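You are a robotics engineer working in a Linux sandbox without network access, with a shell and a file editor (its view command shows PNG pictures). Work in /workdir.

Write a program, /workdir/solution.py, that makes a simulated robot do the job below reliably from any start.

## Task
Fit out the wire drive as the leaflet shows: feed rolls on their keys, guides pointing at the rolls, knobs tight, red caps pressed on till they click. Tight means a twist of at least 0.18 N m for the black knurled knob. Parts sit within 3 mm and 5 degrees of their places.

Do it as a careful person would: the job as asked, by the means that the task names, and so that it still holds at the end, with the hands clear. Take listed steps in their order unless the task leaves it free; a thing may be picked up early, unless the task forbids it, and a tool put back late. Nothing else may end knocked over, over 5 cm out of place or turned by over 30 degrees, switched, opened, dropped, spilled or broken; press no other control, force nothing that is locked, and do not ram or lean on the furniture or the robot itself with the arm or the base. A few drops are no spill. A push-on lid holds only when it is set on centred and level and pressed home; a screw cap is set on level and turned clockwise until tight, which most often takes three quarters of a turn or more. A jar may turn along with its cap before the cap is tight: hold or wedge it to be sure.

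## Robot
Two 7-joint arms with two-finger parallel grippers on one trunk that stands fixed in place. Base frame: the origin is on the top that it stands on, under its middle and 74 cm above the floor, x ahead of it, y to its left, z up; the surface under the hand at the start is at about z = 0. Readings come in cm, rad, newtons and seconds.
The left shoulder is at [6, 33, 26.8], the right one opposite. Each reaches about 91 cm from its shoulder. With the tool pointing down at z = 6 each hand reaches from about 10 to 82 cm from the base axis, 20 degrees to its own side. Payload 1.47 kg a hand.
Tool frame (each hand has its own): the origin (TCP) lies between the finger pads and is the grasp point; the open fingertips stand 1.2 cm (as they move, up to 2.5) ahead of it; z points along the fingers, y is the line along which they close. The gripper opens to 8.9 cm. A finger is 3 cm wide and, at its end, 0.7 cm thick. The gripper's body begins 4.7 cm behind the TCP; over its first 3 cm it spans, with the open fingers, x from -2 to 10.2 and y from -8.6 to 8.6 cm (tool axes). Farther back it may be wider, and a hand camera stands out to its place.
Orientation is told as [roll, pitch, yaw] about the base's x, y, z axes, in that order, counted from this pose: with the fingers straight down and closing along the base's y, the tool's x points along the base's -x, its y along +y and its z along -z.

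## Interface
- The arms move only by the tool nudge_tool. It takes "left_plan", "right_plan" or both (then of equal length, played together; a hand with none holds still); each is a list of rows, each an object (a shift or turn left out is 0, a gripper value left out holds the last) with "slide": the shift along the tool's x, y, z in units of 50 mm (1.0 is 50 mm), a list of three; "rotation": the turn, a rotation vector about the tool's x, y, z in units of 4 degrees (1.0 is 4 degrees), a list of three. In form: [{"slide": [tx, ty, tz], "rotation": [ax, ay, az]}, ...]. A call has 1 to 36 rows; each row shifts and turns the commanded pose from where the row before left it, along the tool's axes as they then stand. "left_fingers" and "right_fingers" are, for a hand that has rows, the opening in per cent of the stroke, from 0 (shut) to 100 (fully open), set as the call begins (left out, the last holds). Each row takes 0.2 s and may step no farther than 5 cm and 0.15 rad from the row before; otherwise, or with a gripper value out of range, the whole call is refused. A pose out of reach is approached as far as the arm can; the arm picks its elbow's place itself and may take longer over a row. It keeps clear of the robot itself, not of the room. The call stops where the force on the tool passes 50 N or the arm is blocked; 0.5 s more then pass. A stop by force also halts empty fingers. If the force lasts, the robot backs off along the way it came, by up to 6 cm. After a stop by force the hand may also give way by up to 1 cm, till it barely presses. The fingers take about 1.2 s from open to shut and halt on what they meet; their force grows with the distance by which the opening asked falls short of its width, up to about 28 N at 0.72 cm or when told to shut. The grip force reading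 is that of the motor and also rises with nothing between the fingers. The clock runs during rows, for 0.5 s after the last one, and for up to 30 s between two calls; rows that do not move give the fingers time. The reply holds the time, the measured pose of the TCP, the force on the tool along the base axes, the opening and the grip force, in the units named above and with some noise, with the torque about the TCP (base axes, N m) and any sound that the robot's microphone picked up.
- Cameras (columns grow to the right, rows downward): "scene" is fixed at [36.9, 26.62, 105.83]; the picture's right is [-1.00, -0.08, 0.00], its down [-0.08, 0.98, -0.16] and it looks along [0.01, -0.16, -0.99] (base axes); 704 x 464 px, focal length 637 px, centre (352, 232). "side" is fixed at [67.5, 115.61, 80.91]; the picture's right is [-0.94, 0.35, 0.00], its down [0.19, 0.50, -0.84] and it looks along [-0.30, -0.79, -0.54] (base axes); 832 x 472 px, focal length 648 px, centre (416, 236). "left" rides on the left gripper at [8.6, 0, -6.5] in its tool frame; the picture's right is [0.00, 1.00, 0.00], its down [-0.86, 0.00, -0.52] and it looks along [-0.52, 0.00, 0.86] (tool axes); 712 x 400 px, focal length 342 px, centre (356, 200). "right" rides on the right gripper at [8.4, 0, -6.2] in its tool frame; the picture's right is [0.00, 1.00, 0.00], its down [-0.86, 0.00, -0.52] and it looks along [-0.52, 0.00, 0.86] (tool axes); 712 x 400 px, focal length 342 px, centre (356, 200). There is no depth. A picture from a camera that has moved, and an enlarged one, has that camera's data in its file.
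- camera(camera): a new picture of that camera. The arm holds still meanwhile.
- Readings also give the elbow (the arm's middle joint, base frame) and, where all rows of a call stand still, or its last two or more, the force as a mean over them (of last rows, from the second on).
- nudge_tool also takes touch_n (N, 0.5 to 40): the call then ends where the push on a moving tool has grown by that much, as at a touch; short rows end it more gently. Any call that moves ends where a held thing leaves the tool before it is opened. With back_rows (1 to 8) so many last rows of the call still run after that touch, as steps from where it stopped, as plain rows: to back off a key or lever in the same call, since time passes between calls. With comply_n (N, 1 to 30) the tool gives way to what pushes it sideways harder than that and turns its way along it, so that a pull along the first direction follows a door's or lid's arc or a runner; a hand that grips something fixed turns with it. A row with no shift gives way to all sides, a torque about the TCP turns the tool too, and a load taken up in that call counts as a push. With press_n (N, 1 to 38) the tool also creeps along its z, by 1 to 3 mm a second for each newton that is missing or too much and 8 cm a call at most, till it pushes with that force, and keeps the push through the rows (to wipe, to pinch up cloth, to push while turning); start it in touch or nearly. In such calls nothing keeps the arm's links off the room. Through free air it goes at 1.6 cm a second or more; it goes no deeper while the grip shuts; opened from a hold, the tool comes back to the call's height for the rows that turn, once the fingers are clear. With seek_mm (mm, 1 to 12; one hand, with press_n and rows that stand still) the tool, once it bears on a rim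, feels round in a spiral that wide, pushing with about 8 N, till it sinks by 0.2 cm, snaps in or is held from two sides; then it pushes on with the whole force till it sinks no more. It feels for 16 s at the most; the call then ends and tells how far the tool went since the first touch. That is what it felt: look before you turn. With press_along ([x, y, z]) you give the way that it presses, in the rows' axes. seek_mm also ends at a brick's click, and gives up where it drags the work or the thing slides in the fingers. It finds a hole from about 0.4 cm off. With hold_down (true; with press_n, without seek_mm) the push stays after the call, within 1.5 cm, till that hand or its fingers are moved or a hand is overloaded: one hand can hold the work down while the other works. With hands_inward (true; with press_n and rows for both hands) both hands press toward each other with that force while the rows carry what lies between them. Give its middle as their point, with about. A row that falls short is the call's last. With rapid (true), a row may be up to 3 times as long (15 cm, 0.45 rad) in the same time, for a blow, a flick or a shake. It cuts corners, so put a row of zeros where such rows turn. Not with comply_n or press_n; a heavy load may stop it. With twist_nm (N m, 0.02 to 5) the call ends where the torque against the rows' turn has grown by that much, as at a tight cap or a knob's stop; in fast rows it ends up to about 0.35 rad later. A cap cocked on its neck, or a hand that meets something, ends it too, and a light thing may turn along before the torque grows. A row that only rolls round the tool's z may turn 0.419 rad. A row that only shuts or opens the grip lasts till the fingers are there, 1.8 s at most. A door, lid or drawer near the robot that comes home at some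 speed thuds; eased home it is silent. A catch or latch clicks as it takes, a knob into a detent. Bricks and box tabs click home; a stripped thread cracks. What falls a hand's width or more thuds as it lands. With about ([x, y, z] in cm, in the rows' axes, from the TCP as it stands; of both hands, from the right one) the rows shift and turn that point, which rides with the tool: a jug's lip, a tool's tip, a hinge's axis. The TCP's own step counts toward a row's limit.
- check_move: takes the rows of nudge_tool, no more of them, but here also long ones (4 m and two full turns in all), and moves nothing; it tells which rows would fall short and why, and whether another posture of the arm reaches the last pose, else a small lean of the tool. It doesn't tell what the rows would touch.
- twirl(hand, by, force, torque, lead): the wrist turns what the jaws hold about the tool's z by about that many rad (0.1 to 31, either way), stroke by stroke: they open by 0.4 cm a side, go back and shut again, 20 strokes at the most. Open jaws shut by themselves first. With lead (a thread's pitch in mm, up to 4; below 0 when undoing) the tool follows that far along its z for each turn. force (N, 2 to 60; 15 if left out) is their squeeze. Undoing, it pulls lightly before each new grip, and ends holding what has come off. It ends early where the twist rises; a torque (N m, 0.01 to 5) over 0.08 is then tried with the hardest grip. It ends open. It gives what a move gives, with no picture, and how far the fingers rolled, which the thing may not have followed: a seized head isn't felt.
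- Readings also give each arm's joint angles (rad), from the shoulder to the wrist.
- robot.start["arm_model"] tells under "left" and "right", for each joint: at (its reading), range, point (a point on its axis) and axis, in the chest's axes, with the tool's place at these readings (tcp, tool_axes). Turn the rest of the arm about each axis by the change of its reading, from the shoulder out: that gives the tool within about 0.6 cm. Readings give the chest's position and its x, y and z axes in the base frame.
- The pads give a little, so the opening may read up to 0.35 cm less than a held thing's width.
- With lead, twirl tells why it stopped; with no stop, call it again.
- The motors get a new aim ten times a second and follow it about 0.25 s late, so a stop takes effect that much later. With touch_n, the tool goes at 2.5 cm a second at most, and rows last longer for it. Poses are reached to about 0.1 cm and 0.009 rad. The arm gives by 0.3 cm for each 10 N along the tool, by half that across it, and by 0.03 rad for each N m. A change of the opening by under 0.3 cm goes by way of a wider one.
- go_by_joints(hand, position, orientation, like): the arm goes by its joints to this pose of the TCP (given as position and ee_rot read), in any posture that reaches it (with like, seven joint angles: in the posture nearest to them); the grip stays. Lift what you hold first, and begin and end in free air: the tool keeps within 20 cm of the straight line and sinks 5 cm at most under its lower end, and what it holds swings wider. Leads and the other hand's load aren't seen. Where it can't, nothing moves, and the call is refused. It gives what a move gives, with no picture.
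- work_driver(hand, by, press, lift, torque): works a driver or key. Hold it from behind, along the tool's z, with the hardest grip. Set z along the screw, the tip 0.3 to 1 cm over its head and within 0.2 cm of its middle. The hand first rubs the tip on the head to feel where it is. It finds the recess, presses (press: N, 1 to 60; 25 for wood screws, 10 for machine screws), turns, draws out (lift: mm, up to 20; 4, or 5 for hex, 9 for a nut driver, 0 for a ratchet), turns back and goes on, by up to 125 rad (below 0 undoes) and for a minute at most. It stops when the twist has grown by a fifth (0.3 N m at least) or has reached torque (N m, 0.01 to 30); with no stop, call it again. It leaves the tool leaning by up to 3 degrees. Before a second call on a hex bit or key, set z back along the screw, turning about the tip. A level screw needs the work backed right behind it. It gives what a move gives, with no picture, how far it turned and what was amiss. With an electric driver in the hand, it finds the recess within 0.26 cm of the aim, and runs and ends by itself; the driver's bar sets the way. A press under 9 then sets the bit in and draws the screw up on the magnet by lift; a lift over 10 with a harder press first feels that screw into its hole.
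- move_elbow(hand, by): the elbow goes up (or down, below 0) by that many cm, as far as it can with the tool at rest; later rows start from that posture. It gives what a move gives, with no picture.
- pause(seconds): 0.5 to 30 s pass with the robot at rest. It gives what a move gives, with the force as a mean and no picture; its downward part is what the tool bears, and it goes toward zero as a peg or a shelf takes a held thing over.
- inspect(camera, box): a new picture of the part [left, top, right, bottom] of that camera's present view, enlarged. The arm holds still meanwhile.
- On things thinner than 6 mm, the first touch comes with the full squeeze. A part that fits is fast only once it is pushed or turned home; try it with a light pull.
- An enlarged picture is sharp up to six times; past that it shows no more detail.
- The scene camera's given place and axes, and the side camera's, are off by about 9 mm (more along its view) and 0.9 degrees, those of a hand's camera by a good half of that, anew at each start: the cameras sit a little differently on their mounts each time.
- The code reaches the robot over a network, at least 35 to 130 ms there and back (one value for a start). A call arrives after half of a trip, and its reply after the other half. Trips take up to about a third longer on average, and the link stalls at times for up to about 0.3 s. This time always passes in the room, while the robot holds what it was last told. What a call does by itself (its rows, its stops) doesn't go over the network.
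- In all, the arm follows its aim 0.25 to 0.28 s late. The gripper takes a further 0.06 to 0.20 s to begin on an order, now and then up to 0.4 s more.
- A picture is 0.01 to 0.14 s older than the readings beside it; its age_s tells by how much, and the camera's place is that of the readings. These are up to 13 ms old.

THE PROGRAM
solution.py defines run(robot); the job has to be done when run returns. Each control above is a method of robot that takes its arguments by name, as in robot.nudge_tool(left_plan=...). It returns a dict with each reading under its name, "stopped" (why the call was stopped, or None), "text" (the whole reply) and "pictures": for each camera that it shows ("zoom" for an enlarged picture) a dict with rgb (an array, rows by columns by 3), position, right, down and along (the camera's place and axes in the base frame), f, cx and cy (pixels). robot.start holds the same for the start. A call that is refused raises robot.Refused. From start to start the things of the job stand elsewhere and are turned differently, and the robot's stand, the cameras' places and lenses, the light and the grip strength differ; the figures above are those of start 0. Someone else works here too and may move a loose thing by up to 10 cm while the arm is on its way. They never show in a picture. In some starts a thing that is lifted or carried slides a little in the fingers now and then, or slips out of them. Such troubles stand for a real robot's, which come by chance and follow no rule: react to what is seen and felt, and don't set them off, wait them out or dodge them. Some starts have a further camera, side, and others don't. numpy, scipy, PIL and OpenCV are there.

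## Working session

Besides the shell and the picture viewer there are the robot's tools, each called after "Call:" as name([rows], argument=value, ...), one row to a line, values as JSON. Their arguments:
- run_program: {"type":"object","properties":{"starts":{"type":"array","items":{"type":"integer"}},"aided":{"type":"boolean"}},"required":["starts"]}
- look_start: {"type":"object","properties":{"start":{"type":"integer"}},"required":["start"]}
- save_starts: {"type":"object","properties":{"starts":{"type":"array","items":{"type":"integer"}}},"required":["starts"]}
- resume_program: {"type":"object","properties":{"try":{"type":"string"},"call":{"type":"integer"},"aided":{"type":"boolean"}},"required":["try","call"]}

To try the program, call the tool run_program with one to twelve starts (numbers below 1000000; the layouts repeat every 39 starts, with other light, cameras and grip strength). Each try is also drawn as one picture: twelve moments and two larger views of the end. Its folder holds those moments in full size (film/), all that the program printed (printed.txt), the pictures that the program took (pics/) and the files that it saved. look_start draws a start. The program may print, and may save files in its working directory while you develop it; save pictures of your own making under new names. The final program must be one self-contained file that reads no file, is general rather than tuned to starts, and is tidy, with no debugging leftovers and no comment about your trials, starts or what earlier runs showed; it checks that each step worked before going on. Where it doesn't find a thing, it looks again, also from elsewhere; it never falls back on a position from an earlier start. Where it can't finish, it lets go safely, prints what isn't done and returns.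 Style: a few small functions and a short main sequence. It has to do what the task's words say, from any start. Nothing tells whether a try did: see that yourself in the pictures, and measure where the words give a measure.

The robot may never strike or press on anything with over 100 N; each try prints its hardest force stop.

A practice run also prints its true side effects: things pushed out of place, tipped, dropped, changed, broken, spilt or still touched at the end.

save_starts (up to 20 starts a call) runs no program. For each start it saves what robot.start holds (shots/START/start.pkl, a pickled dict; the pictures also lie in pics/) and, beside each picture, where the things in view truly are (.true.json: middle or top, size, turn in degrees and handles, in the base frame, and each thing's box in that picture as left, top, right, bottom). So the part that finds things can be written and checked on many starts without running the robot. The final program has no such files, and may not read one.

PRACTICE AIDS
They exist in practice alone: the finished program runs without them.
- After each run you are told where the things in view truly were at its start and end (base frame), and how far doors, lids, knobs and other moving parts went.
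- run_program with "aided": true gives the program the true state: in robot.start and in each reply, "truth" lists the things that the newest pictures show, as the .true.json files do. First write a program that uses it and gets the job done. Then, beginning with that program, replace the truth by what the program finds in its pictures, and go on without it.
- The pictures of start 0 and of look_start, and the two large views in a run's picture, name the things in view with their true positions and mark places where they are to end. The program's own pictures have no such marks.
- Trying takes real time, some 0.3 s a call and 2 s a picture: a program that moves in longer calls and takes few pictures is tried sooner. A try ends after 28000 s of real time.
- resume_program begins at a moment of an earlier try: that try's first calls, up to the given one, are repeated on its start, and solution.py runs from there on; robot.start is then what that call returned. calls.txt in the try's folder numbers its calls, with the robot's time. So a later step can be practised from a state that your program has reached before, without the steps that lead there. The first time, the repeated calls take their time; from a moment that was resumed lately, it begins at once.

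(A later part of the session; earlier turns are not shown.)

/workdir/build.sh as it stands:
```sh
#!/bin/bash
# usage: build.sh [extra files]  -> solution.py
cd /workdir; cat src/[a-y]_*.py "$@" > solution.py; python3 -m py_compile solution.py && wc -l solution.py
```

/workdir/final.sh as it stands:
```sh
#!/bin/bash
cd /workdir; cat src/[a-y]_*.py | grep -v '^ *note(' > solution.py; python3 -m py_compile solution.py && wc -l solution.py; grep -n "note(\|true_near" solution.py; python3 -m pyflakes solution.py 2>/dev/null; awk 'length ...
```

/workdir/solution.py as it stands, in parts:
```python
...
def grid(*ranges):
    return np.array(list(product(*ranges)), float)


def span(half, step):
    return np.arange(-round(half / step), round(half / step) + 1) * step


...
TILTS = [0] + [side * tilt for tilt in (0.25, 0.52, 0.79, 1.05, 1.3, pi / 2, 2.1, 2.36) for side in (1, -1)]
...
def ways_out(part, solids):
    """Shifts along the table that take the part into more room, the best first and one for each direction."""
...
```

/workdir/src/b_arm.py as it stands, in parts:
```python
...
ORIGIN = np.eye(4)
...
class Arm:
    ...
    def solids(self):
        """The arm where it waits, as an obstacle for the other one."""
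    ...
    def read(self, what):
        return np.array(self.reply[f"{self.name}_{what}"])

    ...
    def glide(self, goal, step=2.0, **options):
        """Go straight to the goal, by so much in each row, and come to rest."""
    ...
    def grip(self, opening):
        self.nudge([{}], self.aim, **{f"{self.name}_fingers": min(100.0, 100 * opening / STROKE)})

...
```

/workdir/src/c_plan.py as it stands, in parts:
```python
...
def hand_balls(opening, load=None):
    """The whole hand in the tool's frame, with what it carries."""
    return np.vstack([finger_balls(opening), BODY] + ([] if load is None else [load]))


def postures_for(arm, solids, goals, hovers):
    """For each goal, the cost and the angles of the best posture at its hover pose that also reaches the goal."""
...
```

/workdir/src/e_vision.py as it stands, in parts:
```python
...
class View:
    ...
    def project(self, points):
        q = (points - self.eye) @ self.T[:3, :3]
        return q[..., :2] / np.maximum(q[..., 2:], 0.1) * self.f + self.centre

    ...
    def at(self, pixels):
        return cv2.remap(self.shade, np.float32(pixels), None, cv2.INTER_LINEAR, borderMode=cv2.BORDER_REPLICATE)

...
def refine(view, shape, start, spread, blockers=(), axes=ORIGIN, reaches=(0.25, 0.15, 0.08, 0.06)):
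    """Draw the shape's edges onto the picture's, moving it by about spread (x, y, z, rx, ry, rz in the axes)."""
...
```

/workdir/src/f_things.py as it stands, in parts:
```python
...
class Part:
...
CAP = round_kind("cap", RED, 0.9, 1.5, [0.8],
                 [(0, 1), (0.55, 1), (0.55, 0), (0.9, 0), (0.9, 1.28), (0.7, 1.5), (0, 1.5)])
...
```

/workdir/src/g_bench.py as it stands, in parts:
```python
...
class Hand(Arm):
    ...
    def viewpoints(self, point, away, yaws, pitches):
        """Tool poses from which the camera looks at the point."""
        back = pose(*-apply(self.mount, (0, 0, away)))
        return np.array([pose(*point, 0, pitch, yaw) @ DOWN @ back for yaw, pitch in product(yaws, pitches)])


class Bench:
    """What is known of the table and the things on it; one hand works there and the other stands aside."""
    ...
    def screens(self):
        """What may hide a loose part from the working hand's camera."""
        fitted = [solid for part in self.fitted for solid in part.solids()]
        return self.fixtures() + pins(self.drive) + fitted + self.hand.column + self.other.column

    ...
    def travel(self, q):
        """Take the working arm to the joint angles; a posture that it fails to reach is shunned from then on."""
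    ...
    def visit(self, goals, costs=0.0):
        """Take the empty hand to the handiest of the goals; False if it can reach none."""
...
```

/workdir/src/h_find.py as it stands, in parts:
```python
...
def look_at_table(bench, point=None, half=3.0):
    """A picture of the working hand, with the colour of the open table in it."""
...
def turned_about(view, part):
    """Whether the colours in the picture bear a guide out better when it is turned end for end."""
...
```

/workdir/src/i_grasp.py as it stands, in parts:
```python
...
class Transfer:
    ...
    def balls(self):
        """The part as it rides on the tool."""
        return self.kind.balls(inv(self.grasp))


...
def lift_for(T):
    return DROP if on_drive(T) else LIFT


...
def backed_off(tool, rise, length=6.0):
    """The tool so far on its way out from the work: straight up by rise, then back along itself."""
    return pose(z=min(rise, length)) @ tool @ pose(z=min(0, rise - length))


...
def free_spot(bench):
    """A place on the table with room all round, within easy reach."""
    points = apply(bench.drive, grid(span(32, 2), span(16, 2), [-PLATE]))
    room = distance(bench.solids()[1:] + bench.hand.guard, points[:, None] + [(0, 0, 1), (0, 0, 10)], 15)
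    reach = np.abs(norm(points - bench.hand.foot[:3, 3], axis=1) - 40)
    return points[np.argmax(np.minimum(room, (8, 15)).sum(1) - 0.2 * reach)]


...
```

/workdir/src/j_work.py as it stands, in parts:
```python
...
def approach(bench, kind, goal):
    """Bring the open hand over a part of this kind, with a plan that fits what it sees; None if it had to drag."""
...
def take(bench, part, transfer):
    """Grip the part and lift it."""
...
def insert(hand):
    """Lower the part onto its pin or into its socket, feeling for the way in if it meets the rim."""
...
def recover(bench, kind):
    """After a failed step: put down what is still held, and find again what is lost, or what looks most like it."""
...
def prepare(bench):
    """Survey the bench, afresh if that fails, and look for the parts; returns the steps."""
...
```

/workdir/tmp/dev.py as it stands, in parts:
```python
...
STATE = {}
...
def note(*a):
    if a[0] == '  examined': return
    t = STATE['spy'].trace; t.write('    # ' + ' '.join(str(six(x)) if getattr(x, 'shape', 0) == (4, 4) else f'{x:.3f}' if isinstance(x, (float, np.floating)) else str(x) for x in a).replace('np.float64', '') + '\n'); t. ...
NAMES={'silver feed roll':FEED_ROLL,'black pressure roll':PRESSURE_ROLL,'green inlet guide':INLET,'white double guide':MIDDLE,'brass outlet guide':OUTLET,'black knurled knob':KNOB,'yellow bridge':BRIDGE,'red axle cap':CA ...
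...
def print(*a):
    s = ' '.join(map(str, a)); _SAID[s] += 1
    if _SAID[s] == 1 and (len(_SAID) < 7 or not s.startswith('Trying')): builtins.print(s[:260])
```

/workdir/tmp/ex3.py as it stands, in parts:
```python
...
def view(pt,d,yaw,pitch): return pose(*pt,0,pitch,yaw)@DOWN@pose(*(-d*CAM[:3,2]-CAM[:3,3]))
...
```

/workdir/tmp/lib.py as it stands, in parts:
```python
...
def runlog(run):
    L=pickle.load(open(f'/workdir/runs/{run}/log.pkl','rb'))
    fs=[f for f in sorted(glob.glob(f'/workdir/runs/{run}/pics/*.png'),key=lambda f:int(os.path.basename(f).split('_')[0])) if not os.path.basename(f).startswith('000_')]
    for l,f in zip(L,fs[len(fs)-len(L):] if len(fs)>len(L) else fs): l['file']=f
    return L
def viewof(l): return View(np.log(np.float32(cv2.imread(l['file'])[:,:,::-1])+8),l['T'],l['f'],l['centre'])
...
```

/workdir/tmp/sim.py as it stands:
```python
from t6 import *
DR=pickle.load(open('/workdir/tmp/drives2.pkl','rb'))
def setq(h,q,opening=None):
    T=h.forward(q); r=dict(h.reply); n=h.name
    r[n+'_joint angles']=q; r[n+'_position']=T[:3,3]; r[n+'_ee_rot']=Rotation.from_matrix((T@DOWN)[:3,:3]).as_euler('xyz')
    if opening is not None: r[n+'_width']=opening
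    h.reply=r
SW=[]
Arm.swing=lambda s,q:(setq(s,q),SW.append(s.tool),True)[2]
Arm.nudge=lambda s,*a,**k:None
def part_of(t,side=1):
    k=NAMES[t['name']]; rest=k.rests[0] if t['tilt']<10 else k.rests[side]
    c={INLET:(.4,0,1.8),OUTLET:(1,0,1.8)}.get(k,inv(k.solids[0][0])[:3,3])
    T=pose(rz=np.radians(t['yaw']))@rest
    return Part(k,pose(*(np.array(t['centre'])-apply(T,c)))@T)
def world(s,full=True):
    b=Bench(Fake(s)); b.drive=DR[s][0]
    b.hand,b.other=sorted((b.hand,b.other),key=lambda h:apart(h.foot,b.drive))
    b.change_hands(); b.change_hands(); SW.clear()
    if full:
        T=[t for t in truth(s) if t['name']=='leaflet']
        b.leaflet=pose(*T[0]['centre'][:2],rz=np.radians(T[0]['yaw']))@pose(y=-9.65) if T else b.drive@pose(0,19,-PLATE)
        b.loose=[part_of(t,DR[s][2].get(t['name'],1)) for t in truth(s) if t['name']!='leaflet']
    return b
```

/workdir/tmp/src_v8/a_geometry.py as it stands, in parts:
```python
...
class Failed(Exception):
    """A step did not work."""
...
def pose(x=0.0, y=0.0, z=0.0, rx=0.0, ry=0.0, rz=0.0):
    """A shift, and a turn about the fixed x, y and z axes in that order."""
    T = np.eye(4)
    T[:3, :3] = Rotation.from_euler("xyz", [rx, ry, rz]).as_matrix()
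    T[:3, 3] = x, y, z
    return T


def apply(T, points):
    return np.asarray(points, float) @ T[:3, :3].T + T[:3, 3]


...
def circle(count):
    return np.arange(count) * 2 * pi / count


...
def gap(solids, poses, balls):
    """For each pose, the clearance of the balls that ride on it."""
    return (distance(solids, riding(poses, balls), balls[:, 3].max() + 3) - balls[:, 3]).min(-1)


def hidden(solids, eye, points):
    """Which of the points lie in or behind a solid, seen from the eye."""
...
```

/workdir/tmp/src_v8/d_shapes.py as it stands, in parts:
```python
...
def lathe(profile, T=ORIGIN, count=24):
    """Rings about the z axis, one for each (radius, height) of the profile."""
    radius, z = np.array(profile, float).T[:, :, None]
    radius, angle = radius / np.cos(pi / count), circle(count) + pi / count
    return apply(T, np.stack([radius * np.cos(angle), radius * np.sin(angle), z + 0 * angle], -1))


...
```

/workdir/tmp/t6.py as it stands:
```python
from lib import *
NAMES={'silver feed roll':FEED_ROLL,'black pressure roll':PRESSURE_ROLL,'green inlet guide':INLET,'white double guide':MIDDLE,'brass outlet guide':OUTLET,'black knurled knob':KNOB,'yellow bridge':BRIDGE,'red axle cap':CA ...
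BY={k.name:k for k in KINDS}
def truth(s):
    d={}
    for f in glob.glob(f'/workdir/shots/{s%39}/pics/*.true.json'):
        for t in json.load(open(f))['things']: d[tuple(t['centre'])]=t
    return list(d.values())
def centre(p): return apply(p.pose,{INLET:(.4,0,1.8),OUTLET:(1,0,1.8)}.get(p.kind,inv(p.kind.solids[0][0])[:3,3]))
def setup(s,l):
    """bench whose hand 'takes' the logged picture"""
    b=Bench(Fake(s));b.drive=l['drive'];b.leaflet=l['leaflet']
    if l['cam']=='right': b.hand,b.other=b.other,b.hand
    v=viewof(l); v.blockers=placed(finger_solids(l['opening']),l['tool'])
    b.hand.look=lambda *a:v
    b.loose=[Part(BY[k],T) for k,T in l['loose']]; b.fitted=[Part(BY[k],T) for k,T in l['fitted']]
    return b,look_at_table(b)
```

View /workdir/tmp/o.png

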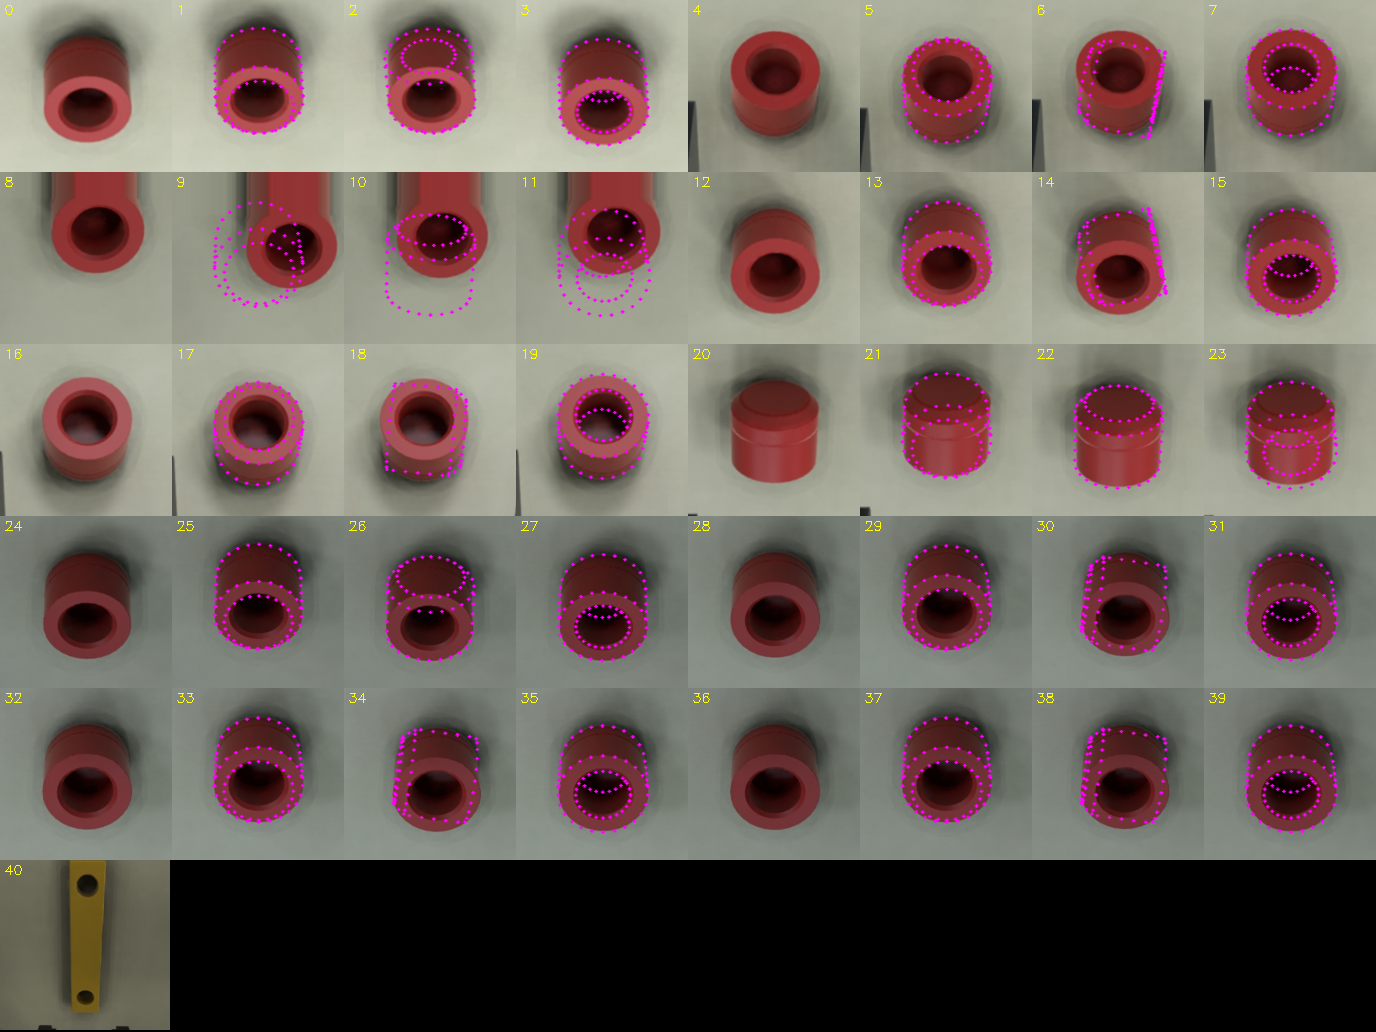

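```bash
cd /workdir; export OMP_NUM_THREADS=1; python3 - <<'E'
import sys; sys.path.insert(0,'tmp'); from sub import sub
sub('h','''def examine(view''','''def hollow(view, part):
    """Whether a cap that seems to stand upright shows its dark bore."""
    middle, rim = np.median(view.at(view.project(apply(part.pose, lathe([(0.2, 1.5), (0.7, 1.5)]))))[..., 0], 1)
    return part.kind is CAP and part.upright and middle < rim - 0.4


def examine(view''')
sub('h','''    if turned_about(view, Part(kind, fit.pose)):
        fit = refine(view, shape, fit.pose @ pose(rz=pi), spread, reaches=reaches)
''','''    for reversed_in, other_way in ((turned_about, pose(rz=pi)), (hollow, CAP.rests[2])):
        if reversed_in(view, Part(kind, fit.pose)):
            fit = refine(view, shape, fit.pose @ other_way, spread, reaches=reaches)
''')
sub('i','''        eyes = (backed_off(part.pose @ tools, rises[0]) @ hand.mount)[:, :3, 3]
        costs[0] += 3 * hidden(bench.screens(), part.middle + (0, 0, 0.5), eyes)
''','''        costs[0] += hindrance(bench, part, tools)
''')
sub('i','''def plan_transfer(''','''def hindrance(bench, part, tools):
    """The cost of each grasp if the camera cannot see the part from there, or the part would catch on its way out."""
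    way = np.array([backed_off(part.pose @ tools, lift_for(part.pose), length) for length in (3.5, 4.75, 6)])
    unseen = hidden(bench.screens(), part.middle + (0, 0, 0.5), (way[-1] @ bench.hand.mount)[:, :3, 3])
    return 3 * unseen + 10 * (gap(bench.solids(part), way @ inv(tools), part.kind.balls(ORIGIN)).min(0) < 0.15)


def plan_transfer(''')
E
cd tmp; cat > t53.py <<'E'
from sim import *
import re
out=[]
for d in sorted(glob.glob('/workdir/runs/0[23]*/log.pkl')):
    run=d.split('/')[-2]
    try: L=runlog(run); txt=open(f'/workdir/runs/{run}/trace.txt').read()
    except Exception: continue
    for m in re.finditer(r'pic (\d+)\n\s*# found cap \[([^\]]*)\] (\S+)',txt):
        k=int(m.group(1)); x=np.array(m.group(2).split(),float)
        if float(m.group(3))<.63 or abs(abs(x[3])-90)<20 or 'file' not in L[k]: continue
        v=viewof(L[k]); T=pose(*x[:2])
        a,b=np.median(v.at(v.project(apply(T,lathe([(.2,1.5),(.7,1.5)]))))[...,0],1); out.append((round(float(a-b),2),run,k))
for s,k,x in ((3,134,(45.056,-43.526)),(3,143,(44.174,-44.872)),(6,113,(44.657,43.241)),(6,117,(44.113,45.036))):
    v=viewof(runlog(f'039_start{s}')[k]); a,b=np.median(v.at(v.project(apply(pose(*x),lathe([(.2,1.5),(.7,1.5)]))))[...,0],1); print(a-b)
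out.sort(); print(len(out),out[:8],out[-2:])
E
python3 t53.py
cat > drop4.py <<'E'

def _run(robot):
    bench = Bench(robot); steps = prepare(bench); kind, goal = steps[9]; failed = False
    for n in range(9):
      try:
        if failed: recover(bench, kind)
        failed = False
        found = approach(bench, kind, goal); look_at_table(bench)
        builtins.print('grip' if found else 'drag', [t['tilt'] for t in STATE['truth'] if NAMES.get(t['name']) is kind], end='; ')
        if not found: continue
        take(bench, *found); hand = bench.hand; hold = hand.hold; spot, solids = free_spot(bench), bench.solids()
        for z in (5, 6, 7, 8, 10, 13, 17, 22):
            goals = np.array([pose(*spot[:2], z, rz=a) @ pose(rx=s * 1.4) for a in circle(12) for s in (1, -1)])
            tools = goals @ hold.grasp
            ok = gap(solids + hand.guard, tools, hand_balls(hold.width + 1.5, hold.balls())) > .4
            if not ok.any(): continue
            cost, q = postures_for(hand, solids, tools[ok], tools[ok])
            for i in np.argsort(cost)[:min(2, np.isfinite(cost).sum())]:
                try: bench.travel(q[i])
                except Failed: continue
                hand.grip(hold.width + 3.5); hand.hold = None; hand.glide(pose(z=2) @ hand.tool @ pose(z=-4), 4)
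                bench.visit(hand.viewpoints(spot, 30, circle(8), (0.25,))); look_at_table(bench)
                builtins.print('drop', [t['tilt'] for t in STATE['truth'] if NAMES.get(t['name']) is kind], end='; ')
                raise Failed("dropped")
      except Failed as f:
        failed = True; note("FAILED", f); print("Trying", f)
E
cd ..; ./build.sh tmp/dev.py tmp/drop4.py
```

```text
-0.7971344
-1.3173461
-0.98926544
-0.96193624
42 [(-1.11, '039_start3', 132), (-0.79, '039_start6', 111), (-0.04, '039_start11', 33), (-0.03, '033_start38', 16), (-0.03, '037_start1027', 15), (-0.03, '038_start0', 42), (-0.03, '038_start11', 31), (-0.03, '039_start23', 16)] [(0.19, '039_start11', 34), (0.2, '038_start11', 32)]
1916 solution.py
```

Call:
run_program(starts=[23,0,3,11], aided=true)

```text
start 23: the program ran to its end; ended at 574 s after 371 calls; force stops 0; side effects: none; picture: runs/040_start23/film.png
truly, at the start (base frame, cm): silver feed roll middle [13.9, -24.0, 0.6], turned -153.0 degrees; black pressure roll middle [27.8, -7.0, 0.6], turned -15.0 degrees; silver feed roll middle [16.1, -16.2, 0.6], turned -87.0 degrees; black pressure roll middle [14.6, -2.7, 0.6], turned -79.0 degrees; yellow bridge middle [28.3, -35.4, 0.5], turned -154.0 degrees; green inlet guide middle [40.2, -36.2, 1.8], turned -43.0 degrees; white double guide middle [47.4, -27.8, 1.8], turned 167.0 degrees; brass outlet guide middle [56.3, -48.8, 1.8], turned 73.0 degrees; black knurled knob middle [22.2, -44.4, 1.3], turned -176.0 degrees; red axle cap middle [36.4, -38.7, 0.8], turned -171.0 degrees; black knurled knob middle [35.4, -50.3, 1.3], turned 145.0 degrees; red axle cap middle [43.2, -47.0, 0.8], turned 148.0 degrees; leaflet middle [41.6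, 0.8, 13.3], turned -48.0 degrees
truly, at the end (base frame, cm): silver feed roll middle [13.9, -24.0, 0.6], turned -153.0 degrees; black pressure roll middle [27.8, -7.0, 0.6], turned -15.0 degrees; silver feed roll middle [16.4, -16.2, 0.6], turned -87.0 degrees; black pressure roll middle [14.6, -2.7, 0.6], turned -79.0 degrees; yellow bridge middle [7.8, -12.0, 0.5], turned -135.0 degrees; green inlet guide middle [40.2, -36.2, 1.8], turned -43.0 degrees; white double guide middle [47.4, -27.8, 1.8], turned 167.0 degrees; brass outlet guide middle [56.3, -48.8, 1.8], turned 73.0 degrees; black knurled knob middle [22.2, -44.4, 1.3], turned -176.0 degrees; red axle cap middle [36.4, -38.7, 0.8], turned -171.0 degrees; black knurled knob middle [35.4, -50.3, 1.3], turned 145.0 degrees; red axle cap middle [43.2, -47.0, 0.8], turned 148.0 degrees; leaflet middle [41.6, 0.8, 13.3], turned -48.0 degrees
grip [0]; drop [0]; Trying dropped
grip [0]; drop [0]; grip [0]; drop [180]; grip [180]; drop [180]; grip [180]; drop [180]; grip [180]; drop [180]; grip [180]; drop [90]; drag [180]; grip [180]; drop [180]; cpu 99 pictures 89 calls 371

start 0: the program ran to its end; ended at 420 s after 335 calls; force stops 0; side effects: none; picture: runs/040_start0/film.png
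truly, at the start (base frame, cm): silver feed roll middle [33.3, 35.2, 0.6], turned 143.0 degrees; black pressure roll middle [46.7, 25.5, 0.6], turned -168.0 degrees; silver feed roll middle [42.2, 35.3, 0.6], turned 86.0 degrees; black pressure roll middle [58.0, 29.3, 0.6], turned -54.0 degrees; yellow bridge middle [26.6, 26.4, 0.5], turned -156.0 degrees; green inlet guide middle [30.9, -0.9, 1.8], turned 163.0 degrees; white double guide middle [33.8, -8.0, 1.8], turned -144.0 degrees; brass outlet guide middle [10.3, 2.4, 1.8], turned 40.0 degrees; black knurled knob middle [13.3, 15.2, 1.3], turned -151.0 degrees; red axle cap middle [13.2, -0.7, 0.8], turned -137.0 degrees; black knurled knob middle [21.3, 9.6, 1.3], turned -8.0 degrees; red axle cap middle [16.7, -17.8, 0.8], turned -129.0 degrees; leaflet middle [60.4, 3.7, 13.3], turned -135.0 degrees
truly, at the end (base frame, cm): silver feed roll middle [33.3, 35.2, 0.6], turned 143.0 degrees; black pressure roll middle [46.7, 25.5, 0.6], turned -168.0 degrees; silver feed roll middle [42.2, 35.3, 0.6], turned 86.0 degrees; black pressure roll middle [58.0, 29.3, 0.6], turned -54.0 degrees; yellow bridge middle [34.0, -14.5, 0.5], turned 90.0 degrees; green inlet guide middle [30.9, -0.9, 1.8], turned 163.0 degrees; white double guide middle [33.8, -8.0, 1.8], turned -144.0 degrees; brass outlet guide middle [10.3, 2.4, 1.8], turned 40.0 degrees; black knurled knob middle [13.3, 15.2, 1.3], turned -151.0 degrees; red axle cap middle [13.2, -0.7, 0.8], turned -137.0 degrees; black knurled knob middle [21.3, 9.6, 1.3], turned -8.0 degrees; red axle cap middle [16.7, -17.8, 0.8], turned -129.0 degrees; leaflet middle [60.4, 3.7, 13.3], turned -135.0 degrees
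grip [0]; drop [0]; Trying dropped
grip [0]; drop [180]; grip [180]; drop [180]; grip [180]; drop [0]; grip [0]; drop [0]; grip [0]; drop [0]; grip [0]; drop [180]; grip [180]; Trying the fingers did not get the bridge
grip [180]; drop [180]; cpu 48 pictures 100 calls 335

start 3: the program ran to its end; ended at 417 s after 320 calls; force stops 0; side effects: none; picture: runs/040_start3/film.png
truly, at the start (base frame, cm): silver feed roll middle [14.1, 0.1, 0.6], turned 49.0 degrees; black pressure roll middle [30.1, -1.1, 0.6], turned 65.0 degrees; silver feed roll middle [18.5, -10.8, 0.6], turned 20.0 degrees; black pressure roll middle [16.4, 6.6, 0.6], turned -64.0 degrees; yellow bridge middle [7.6, -7.4, 0.5], turned 104.0 degrees; green inlet guide middle [49.4, -22.7, 2.0], turned 45.0 degrees; white double guide middle [63.7, -23.9, 1.8], turned -75.0 degrees; brass outlet guide middle [55.5, -27.9, 2.0], turned 45.0 degrees; black knurled knob middle [44.0, -35.4, 1.3], turned 51.0 degrees; red axle cap middle [46.5, -19.1, 0.8], turned 21.0 degrees; black knurled knob middle [54.0, -42.5, 1.3], turned -151.0 degrees; red axle cap middle [51.9, -32.2, 0.8], turned 86.0 degrees; leaflet middle [52.7, 3.7, 13.3], turned -53.0 degrees
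truly, at the end (base frame, cm): silver feed roll middle [14.1, 0.1, 0.6], turned 49.0 degrees; black pressure roll middle [30.2, -1.4, 0.6], turned 65.0 degrees; silver feed roll middle [18.5, -10.8, 0.6], turned 20.0 degrees; black pressure roll middle [16.4, 6.6, 0.6], turned -64.0 degrees; yellow bridge middle [29.6, 14.3, 0.5], turned -35.0 degrees; green inlet guide middle [49.4, -22.7, 2.0], turned 45.0 degrees; white double guide middle [63.7, -23.9, 1.8], turned -75.0 degrees; brass outlet guide middle [55.5, -27.9, 2.0], turned 45.0 degrees; black knurled knob middle [44.0, -35.4, 1.3], turned 51.0 degrees; red axle cap middle [46.5, -19.1, 0.8], turned 21.0 degrees; black knurled knob middle [54.0, -42.5, 1.3], turned -151.0 degrees; red axle cap middle [51.9, -32.2, 0.8], turned 86.0 degrees; leaflet middle [52.7, 3.7, 13.3], turned -53.0 degrees
grip [0]; drop [0]; Trying dropped
grip [0]; drop [180]; grip [180]; Trying the fingers did not get the bridge
grip [180]; drop [47]; drag [43]; drag [0]; grip [0]; drop [180]; grip [180]; drop [0]; grip [0]; drop [180]; cpu 62 pictures 106 calls 320

start 11: the program ran to its end; ended at 371 s after 311 calls; force stops 0; side effects: none; picture: runs/040_start11/film.png
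truly, at the start (base frame, cm): silver feed roll middle [38.1, 31.7, 0.6], turned -108.0 degrees; black pressure roll middle [47.6, 22.6, 0.6], turned 103.0 degrees; silver feed roll middle [52.0, 42.0, 0.6], turned 160.0 degrees; black pressure roll middle [47.1, 35.6, 0.6], turned -99.0 degrees; yellow bridge middle [61.8, 33.4, 0.5], turned -56.0 degrees; green inlet guide middle [26.8, 0.1, 2.0], turned -45.0 degrees; white double guide middle [35.3, -2.7, 1.8], turned 30.0 degrees; brass outlet guide middle [20.2, -7.7, 1.8], turned -24.0 degrees; black knurled knob middle [17.4, 27.5, 1.3], turned -101.0 degrees; red axle cap middle [23.5, 7.2, 0.8], turned -33.0 degrees; black knurled knob middle [11.4, -2.0, 1.3], turned -132.0 degrees; red axle cap middle [16.0, -14.9, 0.8], turned -118.0 degrees; leaflet middle [54.6, -1.7, 13.3], turned -136.0 degrees
truly, at the end (base frame, cm): silver feed roll middle [38.1, 31.7, 0.6], turned -108.0 degrees; black pressure roll middle [47.6, 22.6, 0.6], turned 103.0 degrees; silver feed roll middle [52.0, 42.0, 0.6], turned 160.0 degrees; black pressure roll middle [47.1, 35.6, 0.6], turned -99.0 degrees; yellow bridge middle [30.1, 46.5, 0.5], turned 126.0 degrees; green inlet guide middle [26.8, 0.1, 2.0], turned -45.0 degrees; white double guide middle [35.3, -2.7, 1.8], turned 30.0 degrees; brass outlet guide middle [20.2, -7.7, 1.8], turned -24.0 degrees; black knurled knob middle [17.4, 27.5, 1.3], turned -101.0 degrees; red axle cap middle [23.5, 7.2, 0.8], turned -33.0 degrees; black knurled knob middle [11.4, -2.0, 1.3], turned -132.0 degrees; red axle cap middle [16.0, -14.9, 0.8], turned -118.0 degrees
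grip [0]; drop [0]; Trying dropped
grip [0]; drop [0]; grip [0]; drop [180]; grip [180]; drop [180]; grip [180]; drop [90]; drag [90]; drag [0]; grip [0]; drop [0]; grip [0]; drop [0]; cpu 62 pictures 106 calls 311
```

```bash
cd /workdir; export OMP_NUM_THREADS=1; python3 - <<'E'
import sys; sys.path.insert(0,'tmp'); from sub import sub
sub('h','''    middle, rim = np.median(view.at(view.project(apply(part.pose, lathe([(0.2, 1.5), (0.7, 1.5)]))))[..., 0], 1)
    return part.kind is CAP and part.upright and middle < rim - 0.4
''','''    if part.kind is not CAP or not part.upright:
        return False
    middle, rim = np.median(view.at(view.project(apply(part.pose, lathe([(0.2, 1.5), (0.7, 1.5)]))))[..., 0], 1)
    return middle < rim - 0.4
''')
sub('i','''    (tilts, asides, yaws), shifts = grid(TILTS[int(tip):7], span(0.5 * (not tip), 0.5), circle(24)).T, ways_out(part, solids)
''','''    tilts, asides, yaws = (grid(TILTS[1:7], [0], circle(24)) if tip else grid(TILTS[:7], (0, 0.5, -0.5), circle(24))).T
    shifts = ways_out(part, solids)
''')
E
./final.sh; cp solution.py tmp/final_v9.py; rm -rf tmp/src_v9; cp -r src tmp/src_v9
```

```text
1814 solution.py
```

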